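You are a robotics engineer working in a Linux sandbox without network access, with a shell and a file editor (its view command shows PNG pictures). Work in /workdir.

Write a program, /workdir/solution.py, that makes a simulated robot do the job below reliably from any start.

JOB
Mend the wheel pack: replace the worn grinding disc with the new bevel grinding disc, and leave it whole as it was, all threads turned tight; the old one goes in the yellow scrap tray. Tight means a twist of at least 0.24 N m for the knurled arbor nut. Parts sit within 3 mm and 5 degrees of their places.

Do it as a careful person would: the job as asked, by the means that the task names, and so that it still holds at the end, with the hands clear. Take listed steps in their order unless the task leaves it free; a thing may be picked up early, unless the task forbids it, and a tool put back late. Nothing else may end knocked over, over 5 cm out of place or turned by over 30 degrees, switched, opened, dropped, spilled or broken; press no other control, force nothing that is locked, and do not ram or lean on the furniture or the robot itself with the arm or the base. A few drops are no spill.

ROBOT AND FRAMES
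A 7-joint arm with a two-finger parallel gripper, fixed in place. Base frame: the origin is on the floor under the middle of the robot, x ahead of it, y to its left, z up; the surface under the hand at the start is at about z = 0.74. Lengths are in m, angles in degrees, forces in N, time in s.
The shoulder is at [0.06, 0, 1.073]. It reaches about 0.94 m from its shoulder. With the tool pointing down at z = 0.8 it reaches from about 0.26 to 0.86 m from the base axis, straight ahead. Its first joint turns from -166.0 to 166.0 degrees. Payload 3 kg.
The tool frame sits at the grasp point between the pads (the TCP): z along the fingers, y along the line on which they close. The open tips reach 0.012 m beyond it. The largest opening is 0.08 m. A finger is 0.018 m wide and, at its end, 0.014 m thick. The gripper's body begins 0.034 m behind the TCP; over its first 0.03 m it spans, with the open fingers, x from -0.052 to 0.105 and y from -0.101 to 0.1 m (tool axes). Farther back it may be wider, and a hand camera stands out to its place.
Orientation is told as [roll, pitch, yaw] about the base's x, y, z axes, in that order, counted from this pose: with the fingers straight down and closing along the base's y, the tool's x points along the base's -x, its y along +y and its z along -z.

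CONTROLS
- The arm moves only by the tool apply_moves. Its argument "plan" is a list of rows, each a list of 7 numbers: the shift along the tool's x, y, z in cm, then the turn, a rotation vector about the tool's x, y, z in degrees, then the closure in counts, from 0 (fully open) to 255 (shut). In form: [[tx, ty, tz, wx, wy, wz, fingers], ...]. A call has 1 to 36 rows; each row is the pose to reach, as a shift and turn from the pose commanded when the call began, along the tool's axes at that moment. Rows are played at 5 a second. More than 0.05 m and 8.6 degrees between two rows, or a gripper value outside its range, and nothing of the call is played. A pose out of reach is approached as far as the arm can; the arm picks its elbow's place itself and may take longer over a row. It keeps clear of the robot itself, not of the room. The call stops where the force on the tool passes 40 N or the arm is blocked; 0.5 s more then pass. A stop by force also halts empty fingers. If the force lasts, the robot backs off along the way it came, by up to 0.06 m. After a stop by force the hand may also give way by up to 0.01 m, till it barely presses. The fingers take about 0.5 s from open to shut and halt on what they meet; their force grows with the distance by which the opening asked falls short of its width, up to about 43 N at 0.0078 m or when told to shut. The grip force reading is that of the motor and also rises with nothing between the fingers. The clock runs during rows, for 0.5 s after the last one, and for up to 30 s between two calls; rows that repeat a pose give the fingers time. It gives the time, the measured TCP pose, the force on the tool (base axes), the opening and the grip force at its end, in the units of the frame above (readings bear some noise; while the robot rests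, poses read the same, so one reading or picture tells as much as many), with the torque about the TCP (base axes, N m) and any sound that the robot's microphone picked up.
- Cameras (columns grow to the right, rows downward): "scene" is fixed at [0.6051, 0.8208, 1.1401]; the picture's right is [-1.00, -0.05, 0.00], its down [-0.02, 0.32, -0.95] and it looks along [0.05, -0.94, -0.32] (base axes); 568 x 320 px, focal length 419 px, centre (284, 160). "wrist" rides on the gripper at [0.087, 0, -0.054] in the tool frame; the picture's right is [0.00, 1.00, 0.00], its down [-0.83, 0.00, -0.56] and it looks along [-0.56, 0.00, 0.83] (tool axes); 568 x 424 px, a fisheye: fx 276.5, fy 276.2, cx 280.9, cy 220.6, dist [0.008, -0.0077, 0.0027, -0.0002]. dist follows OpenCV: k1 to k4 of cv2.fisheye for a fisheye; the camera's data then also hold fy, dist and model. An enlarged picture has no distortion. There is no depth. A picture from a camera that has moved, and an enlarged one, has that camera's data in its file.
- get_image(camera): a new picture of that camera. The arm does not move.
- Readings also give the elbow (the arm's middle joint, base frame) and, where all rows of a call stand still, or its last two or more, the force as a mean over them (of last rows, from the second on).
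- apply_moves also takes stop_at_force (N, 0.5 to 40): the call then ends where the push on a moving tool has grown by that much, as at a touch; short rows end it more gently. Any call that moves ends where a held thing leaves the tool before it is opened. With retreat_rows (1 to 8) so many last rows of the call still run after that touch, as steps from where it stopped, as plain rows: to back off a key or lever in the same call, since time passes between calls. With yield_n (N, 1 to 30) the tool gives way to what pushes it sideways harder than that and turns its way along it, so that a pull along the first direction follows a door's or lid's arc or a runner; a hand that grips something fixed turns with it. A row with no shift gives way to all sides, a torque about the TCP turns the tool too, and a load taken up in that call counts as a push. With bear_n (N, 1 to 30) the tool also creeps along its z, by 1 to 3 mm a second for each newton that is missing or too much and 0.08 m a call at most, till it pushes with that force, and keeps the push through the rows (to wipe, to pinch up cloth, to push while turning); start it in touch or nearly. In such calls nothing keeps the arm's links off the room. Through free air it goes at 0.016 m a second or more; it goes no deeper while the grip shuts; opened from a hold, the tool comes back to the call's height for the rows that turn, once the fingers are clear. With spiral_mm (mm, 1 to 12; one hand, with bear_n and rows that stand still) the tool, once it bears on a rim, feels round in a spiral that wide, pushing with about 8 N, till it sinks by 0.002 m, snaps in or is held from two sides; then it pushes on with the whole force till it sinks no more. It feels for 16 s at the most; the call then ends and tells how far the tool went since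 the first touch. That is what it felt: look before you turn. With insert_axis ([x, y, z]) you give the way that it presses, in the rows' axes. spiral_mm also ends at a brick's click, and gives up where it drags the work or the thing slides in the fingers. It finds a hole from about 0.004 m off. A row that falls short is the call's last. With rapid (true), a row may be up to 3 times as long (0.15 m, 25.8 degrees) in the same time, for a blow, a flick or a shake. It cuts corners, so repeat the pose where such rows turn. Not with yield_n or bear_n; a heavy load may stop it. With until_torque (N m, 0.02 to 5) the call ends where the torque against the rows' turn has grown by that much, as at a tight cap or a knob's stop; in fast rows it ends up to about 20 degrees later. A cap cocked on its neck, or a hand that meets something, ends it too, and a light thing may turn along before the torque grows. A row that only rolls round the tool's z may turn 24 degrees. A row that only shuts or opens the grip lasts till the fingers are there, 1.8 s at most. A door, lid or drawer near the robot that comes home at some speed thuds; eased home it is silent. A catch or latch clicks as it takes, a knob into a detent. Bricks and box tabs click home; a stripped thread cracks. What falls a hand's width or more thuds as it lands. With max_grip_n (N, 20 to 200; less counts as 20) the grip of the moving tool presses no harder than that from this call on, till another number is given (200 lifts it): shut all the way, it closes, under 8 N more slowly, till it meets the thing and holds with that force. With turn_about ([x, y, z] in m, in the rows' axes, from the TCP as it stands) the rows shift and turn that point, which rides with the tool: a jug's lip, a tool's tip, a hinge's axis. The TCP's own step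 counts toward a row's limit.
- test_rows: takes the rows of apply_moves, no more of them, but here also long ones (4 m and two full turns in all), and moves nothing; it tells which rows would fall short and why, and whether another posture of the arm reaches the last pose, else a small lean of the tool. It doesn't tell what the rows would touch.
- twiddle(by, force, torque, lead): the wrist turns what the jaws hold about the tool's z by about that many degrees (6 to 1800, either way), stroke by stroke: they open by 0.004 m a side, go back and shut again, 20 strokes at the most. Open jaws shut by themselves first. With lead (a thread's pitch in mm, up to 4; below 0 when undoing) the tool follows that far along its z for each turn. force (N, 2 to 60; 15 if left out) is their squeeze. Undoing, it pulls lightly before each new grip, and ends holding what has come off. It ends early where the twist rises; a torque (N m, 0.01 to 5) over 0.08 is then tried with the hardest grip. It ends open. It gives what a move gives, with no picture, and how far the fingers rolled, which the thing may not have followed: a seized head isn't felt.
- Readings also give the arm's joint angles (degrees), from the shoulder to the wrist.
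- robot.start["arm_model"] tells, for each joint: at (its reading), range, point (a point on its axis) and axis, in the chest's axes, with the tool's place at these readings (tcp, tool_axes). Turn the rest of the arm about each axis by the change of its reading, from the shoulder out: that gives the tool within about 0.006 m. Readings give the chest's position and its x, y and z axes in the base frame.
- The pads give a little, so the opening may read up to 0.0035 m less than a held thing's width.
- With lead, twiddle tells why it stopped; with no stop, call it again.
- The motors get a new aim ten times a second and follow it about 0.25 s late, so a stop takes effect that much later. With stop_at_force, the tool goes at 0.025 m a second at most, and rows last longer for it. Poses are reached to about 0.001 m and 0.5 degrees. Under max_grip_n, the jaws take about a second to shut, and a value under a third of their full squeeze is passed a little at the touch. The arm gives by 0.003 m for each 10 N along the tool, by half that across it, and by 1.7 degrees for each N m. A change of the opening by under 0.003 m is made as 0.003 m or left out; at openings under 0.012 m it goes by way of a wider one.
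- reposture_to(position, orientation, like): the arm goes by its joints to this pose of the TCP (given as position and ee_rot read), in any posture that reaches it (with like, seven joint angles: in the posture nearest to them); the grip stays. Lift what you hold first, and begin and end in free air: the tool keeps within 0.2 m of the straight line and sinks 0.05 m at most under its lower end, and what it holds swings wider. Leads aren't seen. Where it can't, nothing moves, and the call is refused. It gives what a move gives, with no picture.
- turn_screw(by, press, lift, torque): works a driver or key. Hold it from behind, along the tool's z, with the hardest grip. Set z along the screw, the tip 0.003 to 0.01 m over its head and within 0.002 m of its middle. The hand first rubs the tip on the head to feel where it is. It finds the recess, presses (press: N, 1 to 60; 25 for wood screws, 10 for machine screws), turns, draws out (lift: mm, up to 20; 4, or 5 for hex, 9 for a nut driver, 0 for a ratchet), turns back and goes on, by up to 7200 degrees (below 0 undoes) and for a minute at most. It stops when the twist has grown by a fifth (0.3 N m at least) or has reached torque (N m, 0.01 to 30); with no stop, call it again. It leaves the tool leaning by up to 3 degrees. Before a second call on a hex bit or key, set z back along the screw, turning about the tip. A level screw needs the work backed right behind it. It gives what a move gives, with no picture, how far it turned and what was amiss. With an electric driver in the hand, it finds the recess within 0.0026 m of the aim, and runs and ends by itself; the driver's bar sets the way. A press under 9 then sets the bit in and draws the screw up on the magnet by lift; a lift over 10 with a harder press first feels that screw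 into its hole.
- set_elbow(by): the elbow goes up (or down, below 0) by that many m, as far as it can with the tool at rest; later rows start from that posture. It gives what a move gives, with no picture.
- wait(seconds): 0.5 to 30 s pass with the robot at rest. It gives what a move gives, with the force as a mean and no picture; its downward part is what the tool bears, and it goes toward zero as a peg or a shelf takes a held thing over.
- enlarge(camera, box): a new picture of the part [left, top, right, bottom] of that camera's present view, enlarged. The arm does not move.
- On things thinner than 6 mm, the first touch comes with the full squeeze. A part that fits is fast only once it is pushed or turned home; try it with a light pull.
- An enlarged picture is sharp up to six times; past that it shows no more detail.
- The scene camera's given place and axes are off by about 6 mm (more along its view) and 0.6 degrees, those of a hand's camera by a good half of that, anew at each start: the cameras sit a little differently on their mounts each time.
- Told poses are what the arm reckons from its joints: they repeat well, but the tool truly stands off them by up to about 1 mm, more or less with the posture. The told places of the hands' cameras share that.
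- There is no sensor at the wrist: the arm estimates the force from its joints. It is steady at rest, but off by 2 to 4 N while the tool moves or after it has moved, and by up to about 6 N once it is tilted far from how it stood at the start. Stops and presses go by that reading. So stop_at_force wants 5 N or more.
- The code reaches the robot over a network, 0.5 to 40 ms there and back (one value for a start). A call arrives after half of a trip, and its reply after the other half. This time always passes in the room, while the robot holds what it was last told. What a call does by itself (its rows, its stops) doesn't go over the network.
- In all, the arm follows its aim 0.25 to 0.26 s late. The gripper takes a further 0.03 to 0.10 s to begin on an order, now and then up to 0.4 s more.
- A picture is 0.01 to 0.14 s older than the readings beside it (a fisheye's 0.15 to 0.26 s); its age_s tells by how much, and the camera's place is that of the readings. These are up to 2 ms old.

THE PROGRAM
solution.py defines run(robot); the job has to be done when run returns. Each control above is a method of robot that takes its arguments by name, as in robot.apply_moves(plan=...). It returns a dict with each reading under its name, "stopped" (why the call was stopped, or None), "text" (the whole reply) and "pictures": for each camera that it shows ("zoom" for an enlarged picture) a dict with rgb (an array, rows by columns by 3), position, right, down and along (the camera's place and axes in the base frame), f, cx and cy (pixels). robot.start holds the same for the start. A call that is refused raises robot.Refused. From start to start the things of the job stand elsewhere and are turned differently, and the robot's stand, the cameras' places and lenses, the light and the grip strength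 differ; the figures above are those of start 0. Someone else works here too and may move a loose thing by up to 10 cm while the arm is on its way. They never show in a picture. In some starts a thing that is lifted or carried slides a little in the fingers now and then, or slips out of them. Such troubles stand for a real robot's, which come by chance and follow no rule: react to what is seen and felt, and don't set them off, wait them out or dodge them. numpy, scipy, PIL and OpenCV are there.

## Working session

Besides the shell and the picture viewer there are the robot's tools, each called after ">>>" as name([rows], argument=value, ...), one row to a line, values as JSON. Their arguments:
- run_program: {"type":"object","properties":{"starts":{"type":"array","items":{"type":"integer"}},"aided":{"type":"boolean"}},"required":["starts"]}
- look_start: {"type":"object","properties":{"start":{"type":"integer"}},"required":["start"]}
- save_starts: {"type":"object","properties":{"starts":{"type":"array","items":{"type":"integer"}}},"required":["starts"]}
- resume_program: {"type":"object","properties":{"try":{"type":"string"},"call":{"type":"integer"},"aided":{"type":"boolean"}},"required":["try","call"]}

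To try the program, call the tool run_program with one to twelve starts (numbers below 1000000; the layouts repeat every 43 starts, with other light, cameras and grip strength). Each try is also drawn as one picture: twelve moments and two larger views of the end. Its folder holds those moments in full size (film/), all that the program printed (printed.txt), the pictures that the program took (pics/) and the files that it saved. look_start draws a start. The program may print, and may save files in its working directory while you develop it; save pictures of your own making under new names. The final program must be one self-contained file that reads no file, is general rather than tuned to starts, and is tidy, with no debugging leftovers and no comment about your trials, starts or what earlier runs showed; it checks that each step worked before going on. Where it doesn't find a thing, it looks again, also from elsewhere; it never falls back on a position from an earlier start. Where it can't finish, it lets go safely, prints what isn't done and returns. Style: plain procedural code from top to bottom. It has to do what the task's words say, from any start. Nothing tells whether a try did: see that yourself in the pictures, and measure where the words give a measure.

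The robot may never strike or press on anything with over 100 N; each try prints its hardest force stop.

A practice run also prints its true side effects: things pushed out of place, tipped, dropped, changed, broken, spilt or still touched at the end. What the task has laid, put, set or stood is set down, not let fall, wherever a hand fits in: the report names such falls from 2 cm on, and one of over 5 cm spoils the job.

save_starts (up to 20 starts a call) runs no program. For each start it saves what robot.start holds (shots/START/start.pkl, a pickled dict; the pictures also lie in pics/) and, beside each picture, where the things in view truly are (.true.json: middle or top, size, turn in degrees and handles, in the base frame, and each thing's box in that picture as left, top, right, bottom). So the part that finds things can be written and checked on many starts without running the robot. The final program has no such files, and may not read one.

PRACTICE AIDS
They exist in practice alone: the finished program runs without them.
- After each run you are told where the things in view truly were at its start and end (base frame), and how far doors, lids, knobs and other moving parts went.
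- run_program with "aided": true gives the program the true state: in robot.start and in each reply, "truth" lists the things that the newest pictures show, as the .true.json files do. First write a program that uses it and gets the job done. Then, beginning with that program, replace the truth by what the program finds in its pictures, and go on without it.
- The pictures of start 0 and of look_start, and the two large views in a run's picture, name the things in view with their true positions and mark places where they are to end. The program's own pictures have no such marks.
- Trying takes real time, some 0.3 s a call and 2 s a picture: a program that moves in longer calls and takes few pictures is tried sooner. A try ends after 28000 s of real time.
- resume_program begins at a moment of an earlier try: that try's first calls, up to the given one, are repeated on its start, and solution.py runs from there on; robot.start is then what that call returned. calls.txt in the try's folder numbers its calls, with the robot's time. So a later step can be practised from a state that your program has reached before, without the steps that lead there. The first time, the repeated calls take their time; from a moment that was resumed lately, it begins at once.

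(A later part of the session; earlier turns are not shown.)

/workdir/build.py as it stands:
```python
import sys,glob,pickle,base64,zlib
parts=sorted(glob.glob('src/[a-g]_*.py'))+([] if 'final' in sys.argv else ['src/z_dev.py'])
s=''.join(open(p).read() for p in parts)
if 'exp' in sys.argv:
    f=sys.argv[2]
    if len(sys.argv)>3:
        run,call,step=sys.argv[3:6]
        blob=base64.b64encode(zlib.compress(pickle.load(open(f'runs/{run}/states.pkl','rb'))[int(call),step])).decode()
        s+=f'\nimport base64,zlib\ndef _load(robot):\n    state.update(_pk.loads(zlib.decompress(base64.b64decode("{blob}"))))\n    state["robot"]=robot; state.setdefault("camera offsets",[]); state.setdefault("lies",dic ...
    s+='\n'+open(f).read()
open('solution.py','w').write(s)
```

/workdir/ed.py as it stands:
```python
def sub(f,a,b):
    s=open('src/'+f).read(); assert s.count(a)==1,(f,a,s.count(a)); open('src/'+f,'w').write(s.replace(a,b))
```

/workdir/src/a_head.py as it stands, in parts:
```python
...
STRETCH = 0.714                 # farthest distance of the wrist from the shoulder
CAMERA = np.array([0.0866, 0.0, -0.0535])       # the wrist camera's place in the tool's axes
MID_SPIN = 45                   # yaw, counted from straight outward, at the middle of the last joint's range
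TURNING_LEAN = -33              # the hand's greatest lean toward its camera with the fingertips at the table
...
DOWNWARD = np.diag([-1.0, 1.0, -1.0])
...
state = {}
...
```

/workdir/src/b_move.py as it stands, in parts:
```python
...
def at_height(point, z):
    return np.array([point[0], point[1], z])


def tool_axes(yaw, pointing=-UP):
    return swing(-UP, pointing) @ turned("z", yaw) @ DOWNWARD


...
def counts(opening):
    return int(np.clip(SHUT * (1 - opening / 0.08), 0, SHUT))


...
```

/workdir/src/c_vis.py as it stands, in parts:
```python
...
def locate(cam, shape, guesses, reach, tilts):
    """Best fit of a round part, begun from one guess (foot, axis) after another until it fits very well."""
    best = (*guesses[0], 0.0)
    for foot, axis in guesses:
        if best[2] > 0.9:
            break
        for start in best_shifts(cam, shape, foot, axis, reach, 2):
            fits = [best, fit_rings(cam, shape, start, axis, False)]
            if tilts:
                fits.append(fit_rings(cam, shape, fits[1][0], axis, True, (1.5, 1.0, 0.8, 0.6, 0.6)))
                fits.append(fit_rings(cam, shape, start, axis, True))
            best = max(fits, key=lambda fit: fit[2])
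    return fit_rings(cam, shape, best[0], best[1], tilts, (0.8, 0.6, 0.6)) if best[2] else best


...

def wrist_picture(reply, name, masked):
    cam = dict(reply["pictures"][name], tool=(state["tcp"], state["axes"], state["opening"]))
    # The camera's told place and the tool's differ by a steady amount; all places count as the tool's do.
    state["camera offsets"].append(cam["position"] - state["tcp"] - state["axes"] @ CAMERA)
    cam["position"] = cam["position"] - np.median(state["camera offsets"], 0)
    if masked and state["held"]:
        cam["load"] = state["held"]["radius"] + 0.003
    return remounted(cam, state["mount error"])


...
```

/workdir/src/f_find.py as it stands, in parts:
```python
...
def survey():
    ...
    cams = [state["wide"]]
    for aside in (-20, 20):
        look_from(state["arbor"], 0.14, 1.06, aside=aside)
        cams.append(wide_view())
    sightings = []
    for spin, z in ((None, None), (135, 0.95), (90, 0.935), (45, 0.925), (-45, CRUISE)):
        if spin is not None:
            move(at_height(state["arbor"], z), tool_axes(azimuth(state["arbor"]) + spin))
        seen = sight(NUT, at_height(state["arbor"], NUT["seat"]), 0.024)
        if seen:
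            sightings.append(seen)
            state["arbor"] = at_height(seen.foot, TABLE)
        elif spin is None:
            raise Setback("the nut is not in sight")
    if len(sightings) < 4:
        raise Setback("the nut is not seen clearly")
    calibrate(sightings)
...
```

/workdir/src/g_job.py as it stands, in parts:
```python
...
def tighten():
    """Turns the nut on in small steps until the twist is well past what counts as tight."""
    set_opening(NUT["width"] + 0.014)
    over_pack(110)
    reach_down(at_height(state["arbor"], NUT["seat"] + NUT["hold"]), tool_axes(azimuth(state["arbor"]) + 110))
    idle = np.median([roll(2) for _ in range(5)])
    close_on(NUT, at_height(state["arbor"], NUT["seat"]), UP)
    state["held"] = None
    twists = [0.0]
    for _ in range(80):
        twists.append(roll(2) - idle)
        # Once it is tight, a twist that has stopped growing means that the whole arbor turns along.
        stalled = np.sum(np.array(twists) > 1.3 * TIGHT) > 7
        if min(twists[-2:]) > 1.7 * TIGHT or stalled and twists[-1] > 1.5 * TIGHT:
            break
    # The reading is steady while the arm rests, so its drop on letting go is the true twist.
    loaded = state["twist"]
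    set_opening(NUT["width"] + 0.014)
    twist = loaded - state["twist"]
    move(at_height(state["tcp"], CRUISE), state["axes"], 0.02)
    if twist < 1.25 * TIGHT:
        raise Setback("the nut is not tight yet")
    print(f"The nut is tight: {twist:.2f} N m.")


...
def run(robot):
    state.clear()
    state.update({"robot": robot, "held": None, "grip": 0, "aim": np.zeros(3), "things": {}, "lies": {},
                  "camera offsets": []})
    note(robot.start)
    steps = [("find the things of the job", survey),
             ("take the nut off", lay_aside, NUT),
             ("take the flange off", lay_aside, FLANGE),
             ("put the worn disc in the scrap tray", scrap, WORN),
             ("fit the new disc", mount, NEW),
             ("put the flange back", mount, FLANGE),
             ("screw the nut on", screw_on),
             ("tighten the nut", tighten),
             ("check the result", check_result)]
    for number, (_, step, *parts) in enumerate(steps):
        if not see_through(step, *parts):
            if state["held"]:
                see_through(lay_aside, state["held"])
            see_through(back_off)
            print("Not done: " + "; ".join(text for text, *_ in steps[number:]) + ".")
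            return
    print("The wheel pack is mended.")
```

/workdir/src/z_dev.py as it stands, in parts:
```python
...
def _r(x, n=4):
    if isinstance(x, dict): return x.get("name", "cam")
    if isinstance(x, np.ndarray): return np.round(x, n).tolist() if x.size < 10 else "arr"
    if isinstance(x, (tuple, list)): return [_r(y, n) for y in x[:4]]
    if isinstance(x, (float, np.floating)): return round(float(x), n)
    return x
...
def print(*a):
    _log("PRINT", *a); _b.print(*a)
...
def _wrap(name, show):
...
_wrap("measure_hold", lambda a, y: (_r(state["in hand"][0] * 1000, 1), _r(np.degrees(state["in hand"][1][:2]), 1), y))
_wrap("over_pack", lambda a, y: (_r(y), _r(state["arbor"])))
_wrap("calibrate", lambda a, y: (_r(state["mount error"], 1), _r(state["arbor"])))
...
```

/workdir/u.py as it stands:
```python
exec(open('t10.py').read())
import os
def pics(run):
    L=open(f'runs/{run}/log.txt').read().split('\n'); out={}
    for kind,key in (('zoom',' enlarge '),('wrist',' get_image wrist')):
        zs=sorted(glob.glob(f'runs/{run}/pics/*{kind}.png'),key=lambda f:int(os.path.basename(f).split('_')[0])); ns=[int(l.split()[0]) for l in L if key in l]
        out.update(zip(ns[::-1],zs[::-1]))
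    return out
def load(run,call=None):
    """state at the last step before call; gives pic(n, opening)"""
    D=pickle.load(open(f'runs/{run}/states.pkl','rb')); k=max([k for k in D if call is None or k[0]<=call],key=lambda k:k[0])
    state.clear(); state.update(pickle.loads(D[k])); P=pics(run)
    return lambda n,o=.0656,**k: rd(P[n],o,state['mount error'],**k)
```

```bash
cd /workdir && cat > t29.py <<'E'
exec(open('u.py').read())
for s in [0,1,2,3,44,45]+list(range(46,66)):
    S=pickle.load(open(f'shots/{s}/start.pkl','rb')); a=Rotation.from_euler('xyz',S['ee_rot'],degrees=True).as_matrix()@DOWNWARD; c=S['pictures']['wrist']
    print(s,((np.array(c['position'])-S['position'])@a*1000).round(1),(np.array(c['along'])@a).round(3),round(c['f'],1),round(c['cx'],1),round(c['cy'],1),c['rgb'].shape,S['position'],S['chest position'])
E
python t29.py; ls runs/039_start46/pics | head -8; cat runs/039_start46/pics/$(ls runs/039_start46/pics | head -1); head -30 runs/039_start46/log.txt | cut -c1-200
```

```text
0 [ 87.5  -0.8 -53.1] [-0.563  0.001  0.826] 276.5 280.9 220.6 (424, 568, 3) [0.4551, -0.1038, 1.1183] [0.0002, 0.0001, 1.0732]
1 [ 86.3  -1.1 -53.3] [-0.562  0.001  0.827] 276.5 280.9 220.6 (424, 568, 3) [0.0135, 0.3821, 1.098] [0.0001, -0.0, 1.073]
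2 [ 86.6  -0.9 -53.3] [-0.562 -0.     0.827] 276.5 280.9 220.6 (424, 568, 3) [0.3001, 0.4726, 1.0983] [-0.0001, 0.0, 1.0729]
3 [ 86.1  -0.9 -52.9] [-0.562  0.002  0.827] 276.5 280.9 220.6 (424, 568, 3) [0.4775, 0.2905, 1.1531] [0.0, 0.0001, 1.073]
44 [ 87.1   1.  -52.9] [-0.562  0.     0.828] 276.5 280.9 220.6 (424, 568, 3) [0.089, 0.3795, 1.0607] [-0.0001, -0.0002, 1.0728]
45 [ 85.2   0.  -52.5] [-0.562  0.001  0.827] 276.5 280.9 220.6 (424, 568, 3) [0.473, 0.0684, 1.0684] [0.0001, -0.0001, 1.073]
46 [ 83.   -1.5 -48.6] [-0.561 -0.     0.828] 276.5 280.9 220.6 (424, 568, 3) [0.4488, 0.0128, 1.0963] [-0.0, 0.0002, 1.0728]
47 [ 87.3   0.6 -53.2] [-0.564 -0.     0.826] 276.5 280.9 220.6 (424, 568, 3) [0.0134, 0.4951, 1.1125] [-0.0, -0.0, 1.073]
48 [ 86.2   1.4 -52.9] [-0.564 -0.001  0.826] 276.5 280.9 220.6 (424, 568, 3) [0.3045, 0.4701, 1.1041] [-0.0001, 0.0002, 1.0729]
49 [ 85.3   0.6 -53. ] [-0.561  0.     0.828] 276.5 280.9 220.6 (424, 568, 3) [0.4278, 0.1756, 1.1224] [0.0002, -0.0001, 1.073]
50 [ 87.9   0.5 -52.9] [-0.562 -0.001  0.827] 276.5 280.9 220.6 (424, 568, 3) [0.2159, 0.504, 1.1272] [0.0001, 0.0, 1.073]
51 [ 85.9   1.4 -52.8] [-0.561 -0.     0.828] 276.5 280.9 220.6 (424, 568, 3) [0.3696, 0.2762, 1.1106] [-0.0001, 0.0001, 1.0729]
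52 [ 86.3  -1.3 -52.6] [-0.561  0.     0.828] 276.5 280.9 220.6 (424, 568, 3) [0.3719, 0.2479, 1.1366] [-0.0002, 0.0, 1.0729]
53 [ 86.2   1.2 -53. ] [-0.562  0.001  0.827] 276.5 280.9 220.6 (424, 568, 3) [0.2104, 0.4899, 1.1447] [-0.0001, -0.0002, 1.0732]
54 [ 87.7  -0.7 -53.2] [-0.562 -0.     0.827] 276.5 280.9 220.6 (424, 568, 3) [0.3727, 0.1781, 1.0884] [0.0, 0.0001, 1.073]
55 [ 85.6   0.8 -53.2] [-0.561 -0.001  0.828] 276.5 280.9 220.6 (424, 568, 3) [0.3598, 0.1975, 1.1456] [0.0001, -0.0001, 1.073]
56 [ 85.9  -1.4 -53. ] [-0.563  0.     0.827] 276.5 280.9 220.6 (424, 568, 3) [0.3762, 0.3133, 1.1461] [-0.0001, -0.0001, 1.0729]
57 [ 87.1  -0.7 -53.1] [-0.562  0.001  0.827] 276.5 280.9 220.6 (424, 568, 3) [0.446, 0.0297, 1.1318] [-0.0001, 0.0001, 1.073]
58 [ 85.5   1.1 -53. ] [-0.561  0.001  0.828] 276.5 280.9 220.6 (424, 568, 3) [0.0442, 0.4692, 1.1441] [0.0, -0.0001, 1.0731]
59 [ 86.4  -1.3 -52.7] [-0.564 -0.     0.826] 276.5 280.9 220.6 (424, 568, 3) [0.3418, 0.1786, 1.1458] [0.0, -0.0, 1.073]
60 [ 87.9  -0.7 -52.9] [-0.562 -0.001  0.828] 276.5 280.9 220.6 (424, 568, 3) [0.1431, 0.4279, 1.0846] [-0.0, 0.0, 1.073]
61 [ 86.2  -1.3 -52.6] [-0.561 -0.001  0.828] 276.5 280.9 220.6 (424, 568, 3) [0.4296, 0.2258, 1.0673] [-0.0, -0.0001, 1.073]
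62 [ 85.9  -0.3 -53.3] [-0.562 -0.001  0.827] 276.5 280.9 220.6 (424, 568, 3) [0.2266, 0.4661, 1.1102] [-0.0, 0.0001, 1.0731]
63 [ 85.7   1.2 -53.1] [-0.56  -0.002  0.828] 276.5 280.9 220.6 (424, 568, 3) [-0.032, 0.4646, 1.1167] [-0.0001, 0.0002, 1.073]
64 [ 87.8  -0.3 -53.1] [-0.563  0.     0.826] 276.5 280.9 220.6 (424, 568, 3) [0.1823, 0.4355, 1.1448] [-0.0, -0.0, 1.073]
65 [ 86.5  -1.4 -52.8] [-0.562 -0.001  0.827] 276.5 280.9 220.6 (424, 568, 3) [0.0845, 0.4732, 1.0672] [-0.0001, 0.0, 1.073]
000_scene.json
000_scene.png
000_wrist.json
000_wrist.png
002_wrist.json
002_wrist.png
005_wrist.json
005_wrist.png
{"position": [-0.3275, 0.381, 1.3561], "right": [0.0126, -0.9999, 0.0], "down": [-0.494, -0.0062, -0.8694], "along": [0.8693, 0.0109, -0.4941], "f": 439.6, "cx": 284.0, "cy": 160.0, "age_s": 0.098}STEP survey [] call 0
    2 get_image wrist 
  > arbor_in [0.46, 0.458, 0.74] 0.2s
    3 t4 mv9 g0  [0.3674, 0.3532, 1.0599] [-0.1, 0.0, 48.9] F [1.3, 1.3, 0.7] Tz 0.1 o 0.08 j [26, -14, 22, 135, 6, 58, -5] e0.03  
    5 get_image wrist 
  > arbor_in [0.456, 0.466, 0.74] 0.2s
    6 t7 mv4 g0  [0.4696, 0.2336, 1.0602] [0.1, 0.2, 29.7] F [0.8, 0.5, -1.6] Tz 0.03 o 0.08 j [16, -12, 13, 134, 3, 59, -3] e0.02  
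    8 get_image wrist 
    9 t11 mv9 g0  [0.2252, 0.4413, 1.0588] [-0.3, 0.1, 69.4] F [2.2, -0.4, -0.8] Tz 0.1 o 0.08 j [36, -14, 32, 134, 8, 59, -6] e0.04  
    11 get_image wrist 
    13 enlarge wrist [69, 212, 145, 288]
  > locate ('arbor nut', [0.4543, 0.4675, 0.8828], 'tilt 0.0 share 1.00', 'tint', True) 0.0s
    14 t18 mv16 g0  [0.4527, 0.4693, 0.9498] [0.1, 0.1, -175.2] F [0.8, 0.9, 1.0] Tz -0.06 o 0.08 j [27, 20, 25, 112, -11, 50, -127] e-0.04  
    16 enlarge wrist [182, 142, 380, 340]
  > locate ('arbor nut', [0.4415, 0.4545, 0.883], 'tilt 0.0 share 0.95', 'tint', True) 0.0s
    17 t21 mv7 g0  [0.4415, 0.4535, 0.9348] [-0.1, -0.4, 140.3] F [2.0, 0.5, -0.1] Tz 0.15 o 0.08 j [31, 18, 20, 117, -8, 46, -85] e-0.03  
    19 enlarge wrist [169, 157, 383, 371]
  > locate ('arbor nut', [0.443, 0.4626, 0.8832], 'tilt 0.0 share 0.95', 'tint', True) 0.0s
    20 t24 mv7 g0  [0.4435, 0.4624, 0.9247] [-0.1, 0.0, 95.1] F [1.8, 0.6, 0.7] Tz -0.12 o 0.08 j [38, 20, 13, 116, -6, 45, -40] e-0.02  
    22 enlarge wrist [165, 166, 391, 392]
  > locate ('arbor nut', [0.4492, 0.4677, 0.8828], 'tilt 0.0 share 0.99', 'tint', True) 0.0s
    23 t28 mv13 g0  [0.4487, 0.4686, 0.9453] [0.0, -0.1, 5.2] F [2.1, 1.3, -0.5] Tz -0.11 o 0.08 j [48, 19, 2, 113, -1, 48, 46] e-0.00  
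    25 enlarge wrist [175, 148, 377, 350]
  > locate ('arbor nut', [0.4631, 0.4605, 0.8826], 'tilt 0.0 share 1.00', 'tint', True) 0.0s
  > calibrate ([10.5, -2.3, -5.2, 0.1, 0.1, -0.2], [0.4522, 0.4574, 0.74]) 0.0s
  > match_sides (0.4, [[0.5534, 0.6977], 46.388, 0.8982]) 0.4s
  > map_leaflet {'leaflet': [0.614, 0.761, 0.872]} 0.5s
  > match_sides (0.161, [[0.7099, 0.3508], 153.0, 0.9215]) 1.0s
  > likely_spots [[0.702, 0.309, 0.754], [0.388, 0.587, 0.754], [0.468, 0.623, 0.754], [0.346, 0.715, 0.754]] 0.3s
  > match_sides (0.12, [[0.4021, 0.6615], 112.0, 0.6754]) 0.7s
```

```bash
cd /workdir && python - <<'E'
from ed import sub
sub('a_head.py','''CAMERA = np.array([0.0866, 0.0, -0.0535])       # the wrist camera's place in the tool's axes
''','')
sub('c_vis.py','''def wrist_picture(reply, name, masked):
    cam = dict(reply["pictures"][name], tool=(state["tcp"], state["axes"], state["opening"]))
    # The camera's told place and the tool's differ by a steady amount; all places count as the tool's do.
    state["camera offsets"].append(cam["position"] - state["tcp"] - state["axes"] @ CAMERA)
    cam["position"] = cam["position"] - np.median(state["camera offsets"], 0)
''','''def camera_offset():
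    """The part of the way from the TCP to the camera's told place that does not turn with the hand."""
    turns, ways = zip(*state["camera places"])
    terms = np.vstack([np.hstack([axes, np.eye(3)[:, :2]]) for axes in turns])
    return at_height(np.linalg.lstsq(terms, np.concatenate(ways), rcond=None)[0][3:], 0)


def wrist_picture(reply, name, masked):
    """The wrist camera's data from a reply; once it is calibrated, places count as the tool's readings do."""
    cam = dict(reply["pictures"][name], tool=(state["tcp"], state["axes"], state["opening"]))
    state["camera places"].append((state["axes"], cam["position"] - state["tcp"]))
    if state["mount error"].any():
        cam["position"] = cam["position"] - camera_offset()
''')
sub('g_job.py','"camera offsets": []','"camera places": []')
sub('c_vis.py','''    for foot, axis in guesses:
        if best[2] > 0.9:
            break
''','''    for number, (foot, axis) in enumerate(guesses):
        if best[2] > (0.9 if number < 3 else 0.78):
            break
''')
s=open('src/z_dev.py').read()
s=s.replace('_wrap("over_pack", lambda a, y: (_r(y), _r(state["arbor"])))','_wrap("over_pack", lambda a, y: (_r(y), _r(state["arbor"]), _r(camera_offset() * 1000, 1)))')
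open('src/z_dev.py','w').write(s)
s=open('build.py').read()
s=s.replace('state.setdefault("camera offsets",[]);','state.setdefault("camera places",[(tool_axes(y),tool_axes(y)@[.0866,0,-.053]+np.median(state.get("camera offsets",[np.zeros(3)]),0)) for y in range(0,360,10)]);')
open('build.py','w').write(s)
E
python build.py && python -c "import solution" && echo ok
```

```text
ok
```

>>> run_program(starts=[46])

```text
start 46: the program ran to its end; ended at 582 s after 249 calls; force stops 0; side effects: none; picture: runs/041_start46/film.png
truly, at the start (base frame, m): grinding arbor middle [0.454, 0.459, 0.822], turned -65.0 degrees; flat grinding disc middle [0.454, 0.459, 0.804], turned -65.0 degrees; red spacer middle [0.454, 0.459, 0.817], turned -65.0 degrees; conical grinding disc middle [0.454, 0.459, 0.834], turned -65.0 degrees; purple spacer middle [0.454, 0.459, 0.853], turned -65.0 degrees; bevel grinding disc middle [0.696, 0.308, 0.761], turned -140.0 degrees; clamp flange middle [0.454, 0.459, 0.882], turned -65.0 degrees; knurled arbor nut middle [0.454, 0.459, 0.896], turned -65.0 degrees; worn grinding disc middle [0.454, 0.459, 0.869], turned -65.0 degrees; yellow scrap tray top [0.405, 0.67, 0.744], turned -68.0 degrees
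truly, at the end (base frame, m): grinding arbor middle [0.454, 0.459, 0.822], turned -65.0 degrees; flat grinding disc middle [0.454, 0.459, 0.804], turned -68.0 degrees; red spacer middle [0.454, 0.459, 0.817], turned -69.0 degrees; conical grinding disc middle [0.454, 0.459, 0.834], turned -70.0 degrees; purple spacer middle [0.454, 0.459, 0.853], turned -71.0 degrees; bevel grinding disc middle [0.454, 0.459, 0.869], turned -124.0 degrees; clamp flange middle [0.454, 0.459, 0.882], turned -72.0 degrees; knurled arbor nut middle [0.454, 0.459, 0.896], turned 120.0 degrees; worn grinding disc middle [0.406, 0.671, 0.751], turned -54.0 degrees; yellow scrap tray top [0.405, 0.67, 0.744], turned -68.0 degrees
The nut is tight: 0.65 N m.
The wheel pack is mended.
sim time 581.9 calls 249
```

```bash
cd /workdir && grep -E "calibrate|over_pack|measure_hold|twiddle" runs/041_start46/log.txt | cut -c1-250; n=$(grep -n "STEP tighten" runs/041_start46/log.txt | head -1 | cut -d: -f1); sed -n "$n,\$p" runs/041_start46/log.txt | grep -o -E "mv1 g[0-9]+ .*Tz [-0-9.]+ o [0-9.]+" | awk '{print $2,$8,$(NF-2),$NF}' | tr '\n' ';'
```

```text
  > calibrate ([10.7, -2.4, -10.0, -0.1, -0.1, -0.1], [0.4541, 0.4581, 0.74]) 0.0s
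  > over_pack ([0.4535, 0.4598, 0.8879], [0.4534, 0.4598, 0.74], [0.6, -1.4, 0.0]) 0.0s
    34 t59 twiddle {'by': -360, 'force': 30, 'lead': -1.75, 'torque': 1.0} [0.4539, 0.4594, 0.9043] [0.0, 0.3, -175.2] F [1.3, -0.1, -1.2] o 0.0517 j [19, 26, 32, 114, -19, 45, -123] e-0.06 -360.0 None
    37 t118 twiddle {'by': -720, 'force': 30, 'lead': -1.75, 'torque': 0.3} [0.4537, 0.4595, 0.9075] [0.3, 0.2, -174.7] F [2.2, 1.2, -2.2] o 0.0507 j [13, 27, 39, 114, -24, 47, -120] e-0.08 -720.0 None
    40 t178 twiddle {'by': -720, 'force': 30, 'lead': -1.75, 'torque': 0.3} [0.4535, 0.4594, 0.9107] [0.0, 0.6, -175.2] F [1.7, 0.4, -0.4] o 0.0507 j [11, 28, 41, 114, -25, 47, -119] e-0.08 -720.0 None
    43 t222 twiddle {'by': -720, 'force': 30, 'lead': -1.75, 'torque': 0.3} [0.4532, 0.4594, 0.9178] [0.1, -0.3, -85.5] F [0.6, -0.4, -1.9] o 0.0327 j [-3, 36, 58, 112, -38, 53, -200] e-0.13 -630.0 it has come off its thread and is still held
  > measure_hold ([0.0, 0.0, 13.9], [-0.0, -0.0], np.True_) 0.1s
  > over_pack ([0.4538, 0.46, 0.8756], [0.4536, 0.4597, 0.74], [0.6, -1.4, 0.0]) 0.1s
  > measure_hold ([0.0, 0.0, 13.4], [-0.0, -0.0], np.True_) 0.1s
  > over_pack ([0.4533, 0.4592, 0.8625], [0.4535, 0.4595, 0.74], [0.6, -1.4, 0.0]) 0.1s
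  > measure_hold ([0.0, 0.0, 10.4], [-0.0, -0.0], np.True_) 0.1s
  > measure_hold ([0.0, 0.0, 12.9], [-0.0, -0.0], np.True_) 0.1s
  > over_pack ([0.4537, 0.4604, 0.8437], [0.4536, 0.4602, 0.74], [0.6, -1.4, 0.0]) 0.1s
  > measure_hold ([0.0, 0.0, 13.3], [-0.0, -0.0], np.True_) 0.1s
  > over_pack ([0.4533, 0.4599, 0.8629], [0.4536, 0.4604, 0.74], [0.6, -1.4, 0.0]) 0.1s
  > measure_hold ([0.0, 0.0, 15.4], [-0.0, -0.0], np.True_) 0.1s
  > over_pack ([0.4531, 0.4598, 0.8625], [0.4533, 0.4601, 0.74], [0.6, -1.4, 0.0]) 0.1s
  > measure_hold ([0.0, 0.0, 15.5], [-0.0, -0.0], np.True_) 0.1s
  > over_pack ([0.4536, 0.4603, 0.8757], [0.4534, 0.4602, 0.74], [0.6, -1.4, 0.0]) 0.1s
  > measure_hold ([0.0, 0.0, 14.1], [-0.0, -0.0], np.True_) 0.1s
  > over_pack ([0.4531, 0.4592, 0.8757], [0.4532, 0.4593, 0.74], [0.6, -1.5, 0.0]) 0.1s
  > measure_hold ([0.0, 0.0, 14.5], [-0.0, -0.0], np.True_) 0.2s
    202 t438 twiddle {'by': 720, 'force': 20, 'lead': 1.75, 'torque': 0.3} [0.4536, 0.4593, 0.909] [0.2, 0.4, -11.5] F [0.1, 1.2, 0.1] o 0.0507 j [56, 22, -8, 115, 5, 44, 58] e0.01 720.0 None
    205 t488 twiddle {'by': 720, 'force': 20, 'lead': 1.75, 'torque': 0.3} [0.4537, 0.4593, 0.9047] [-0.3, -0.7, 3.7] F [-1.5, 0.3, 0.8] o 0.0518 j [44, 22, 6, 115, -4, 43, 49] e-0.01 720.0 None
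    208 t544 twiddle {'by': 720, 'force': 20, 'lead': 1.75, 'torque': 0.3} [0.4536, 0.4594, 0.9008] [0.0, -0.8, 86.4] F [1.1, -0.1, -0.6] o 0.052 j [27, 24, 24, 115, -13, 43, -28] e-0.05 675.0 the twist at the wrist rose to the torque asked for
  > over_pack ([0.4531, 0.4602, 0.8878], [0.4532, 0.46, 0.74], [0.6, -1.5, 0.0]) 0.1s
  > over_pack ([0.4533, 0.4596, 0.8881], [0.4533, 0.4596, 0.74], [0.6, -1.5, 0.0]) 0.1s
  > over_pack ([0.4538, 0.4598, 0.8877], [0.4536, 0.4596, 0.74], [0.6, -1.5, 0.0]) 0.0s
g104 94.6] 0.03 0.047;g104 159.3] 0.0 0.047;g104 157.6] 0.22 0.047;g104 155.7] 0.3 0.047;g104 153.6] 0.33 0.047;g104 151.3] 0.38 0.047;g104 149.6] 0.29 0.047;g255 149.6] 0.35 0.0326;g255 148.1] 0.58 0.0326;g255 146.1] 0.66 0.0326;g255 144.2] 0.69 0.0326;g255 142.4] 0.72 0.0326;g255 140.3] 0.6 0.0326;g255 138.6] 0.54 0.0326;g255 136.4] 0.69 0.0326;g255 134.6] 0.72 0.0326;g255 132.7] 0.75 0.0328;g104 131.6] 0.1 0.0478;
```

View /workdir/runs/041_start46/film.png

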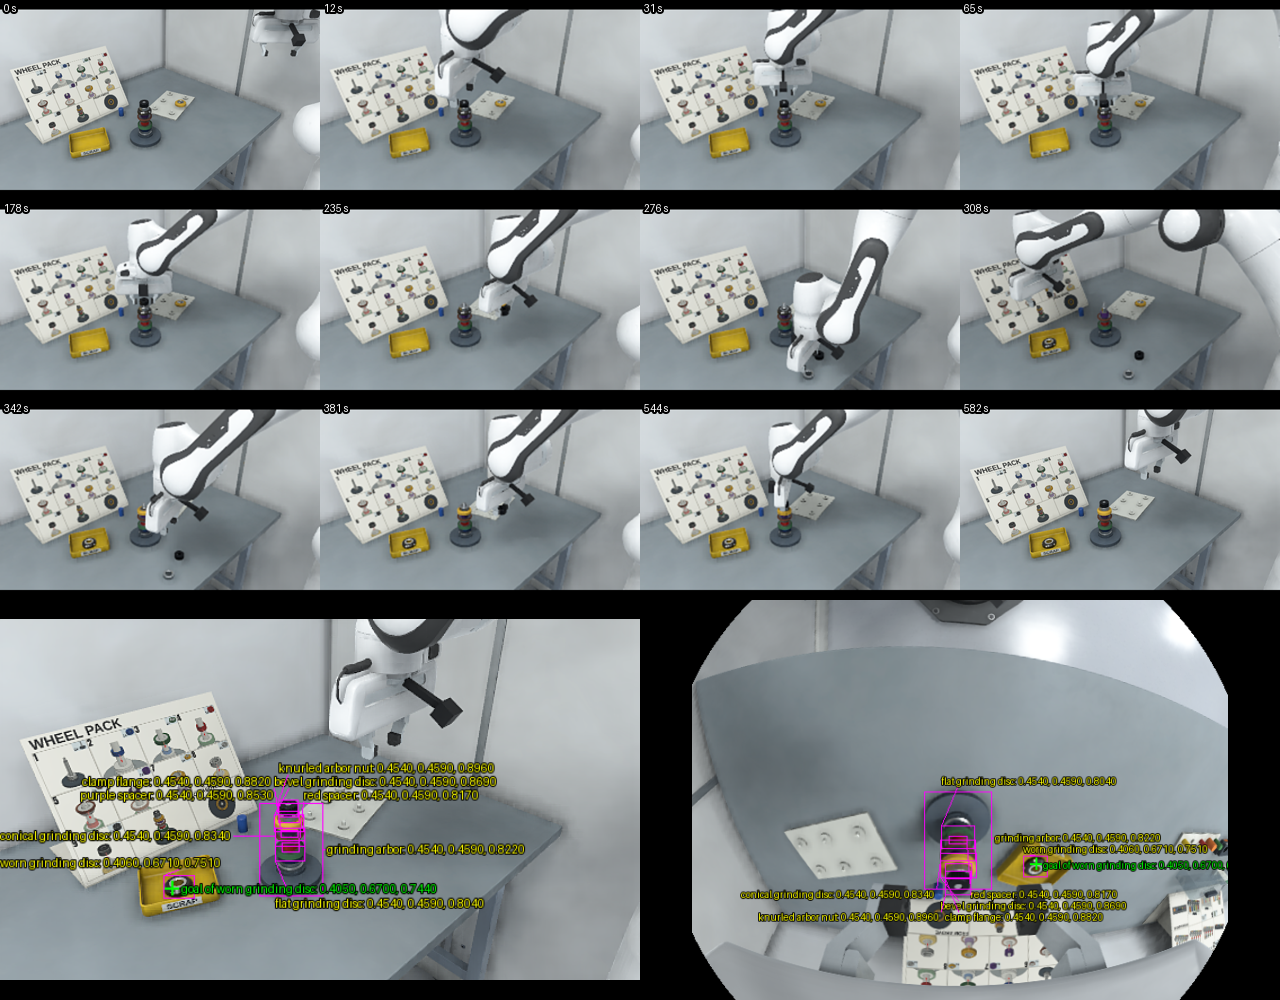

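```bash
cd /workdir && python - <<'E'
from ed import sub
sub('f_find.py','NUT["seat"]), 0.024)','NUT["seat"]), 0.03)')
sub('g_job.py','''    # The reading is steady while the arm rests, so its drop on letting go is the true twist.
''','''    # The drop of the reading on letting go is a second measure of the twist; the lower one counts.
''')
sub('g_job.py','twist = loaded - state["twist"]','twist = min(twists[-1], loaded - state["twist"])')
E
python build.py && python -c "import solution" && echo ok; rm -rf old/src_041; cp -r src old/src_041
```

```text
ok
```

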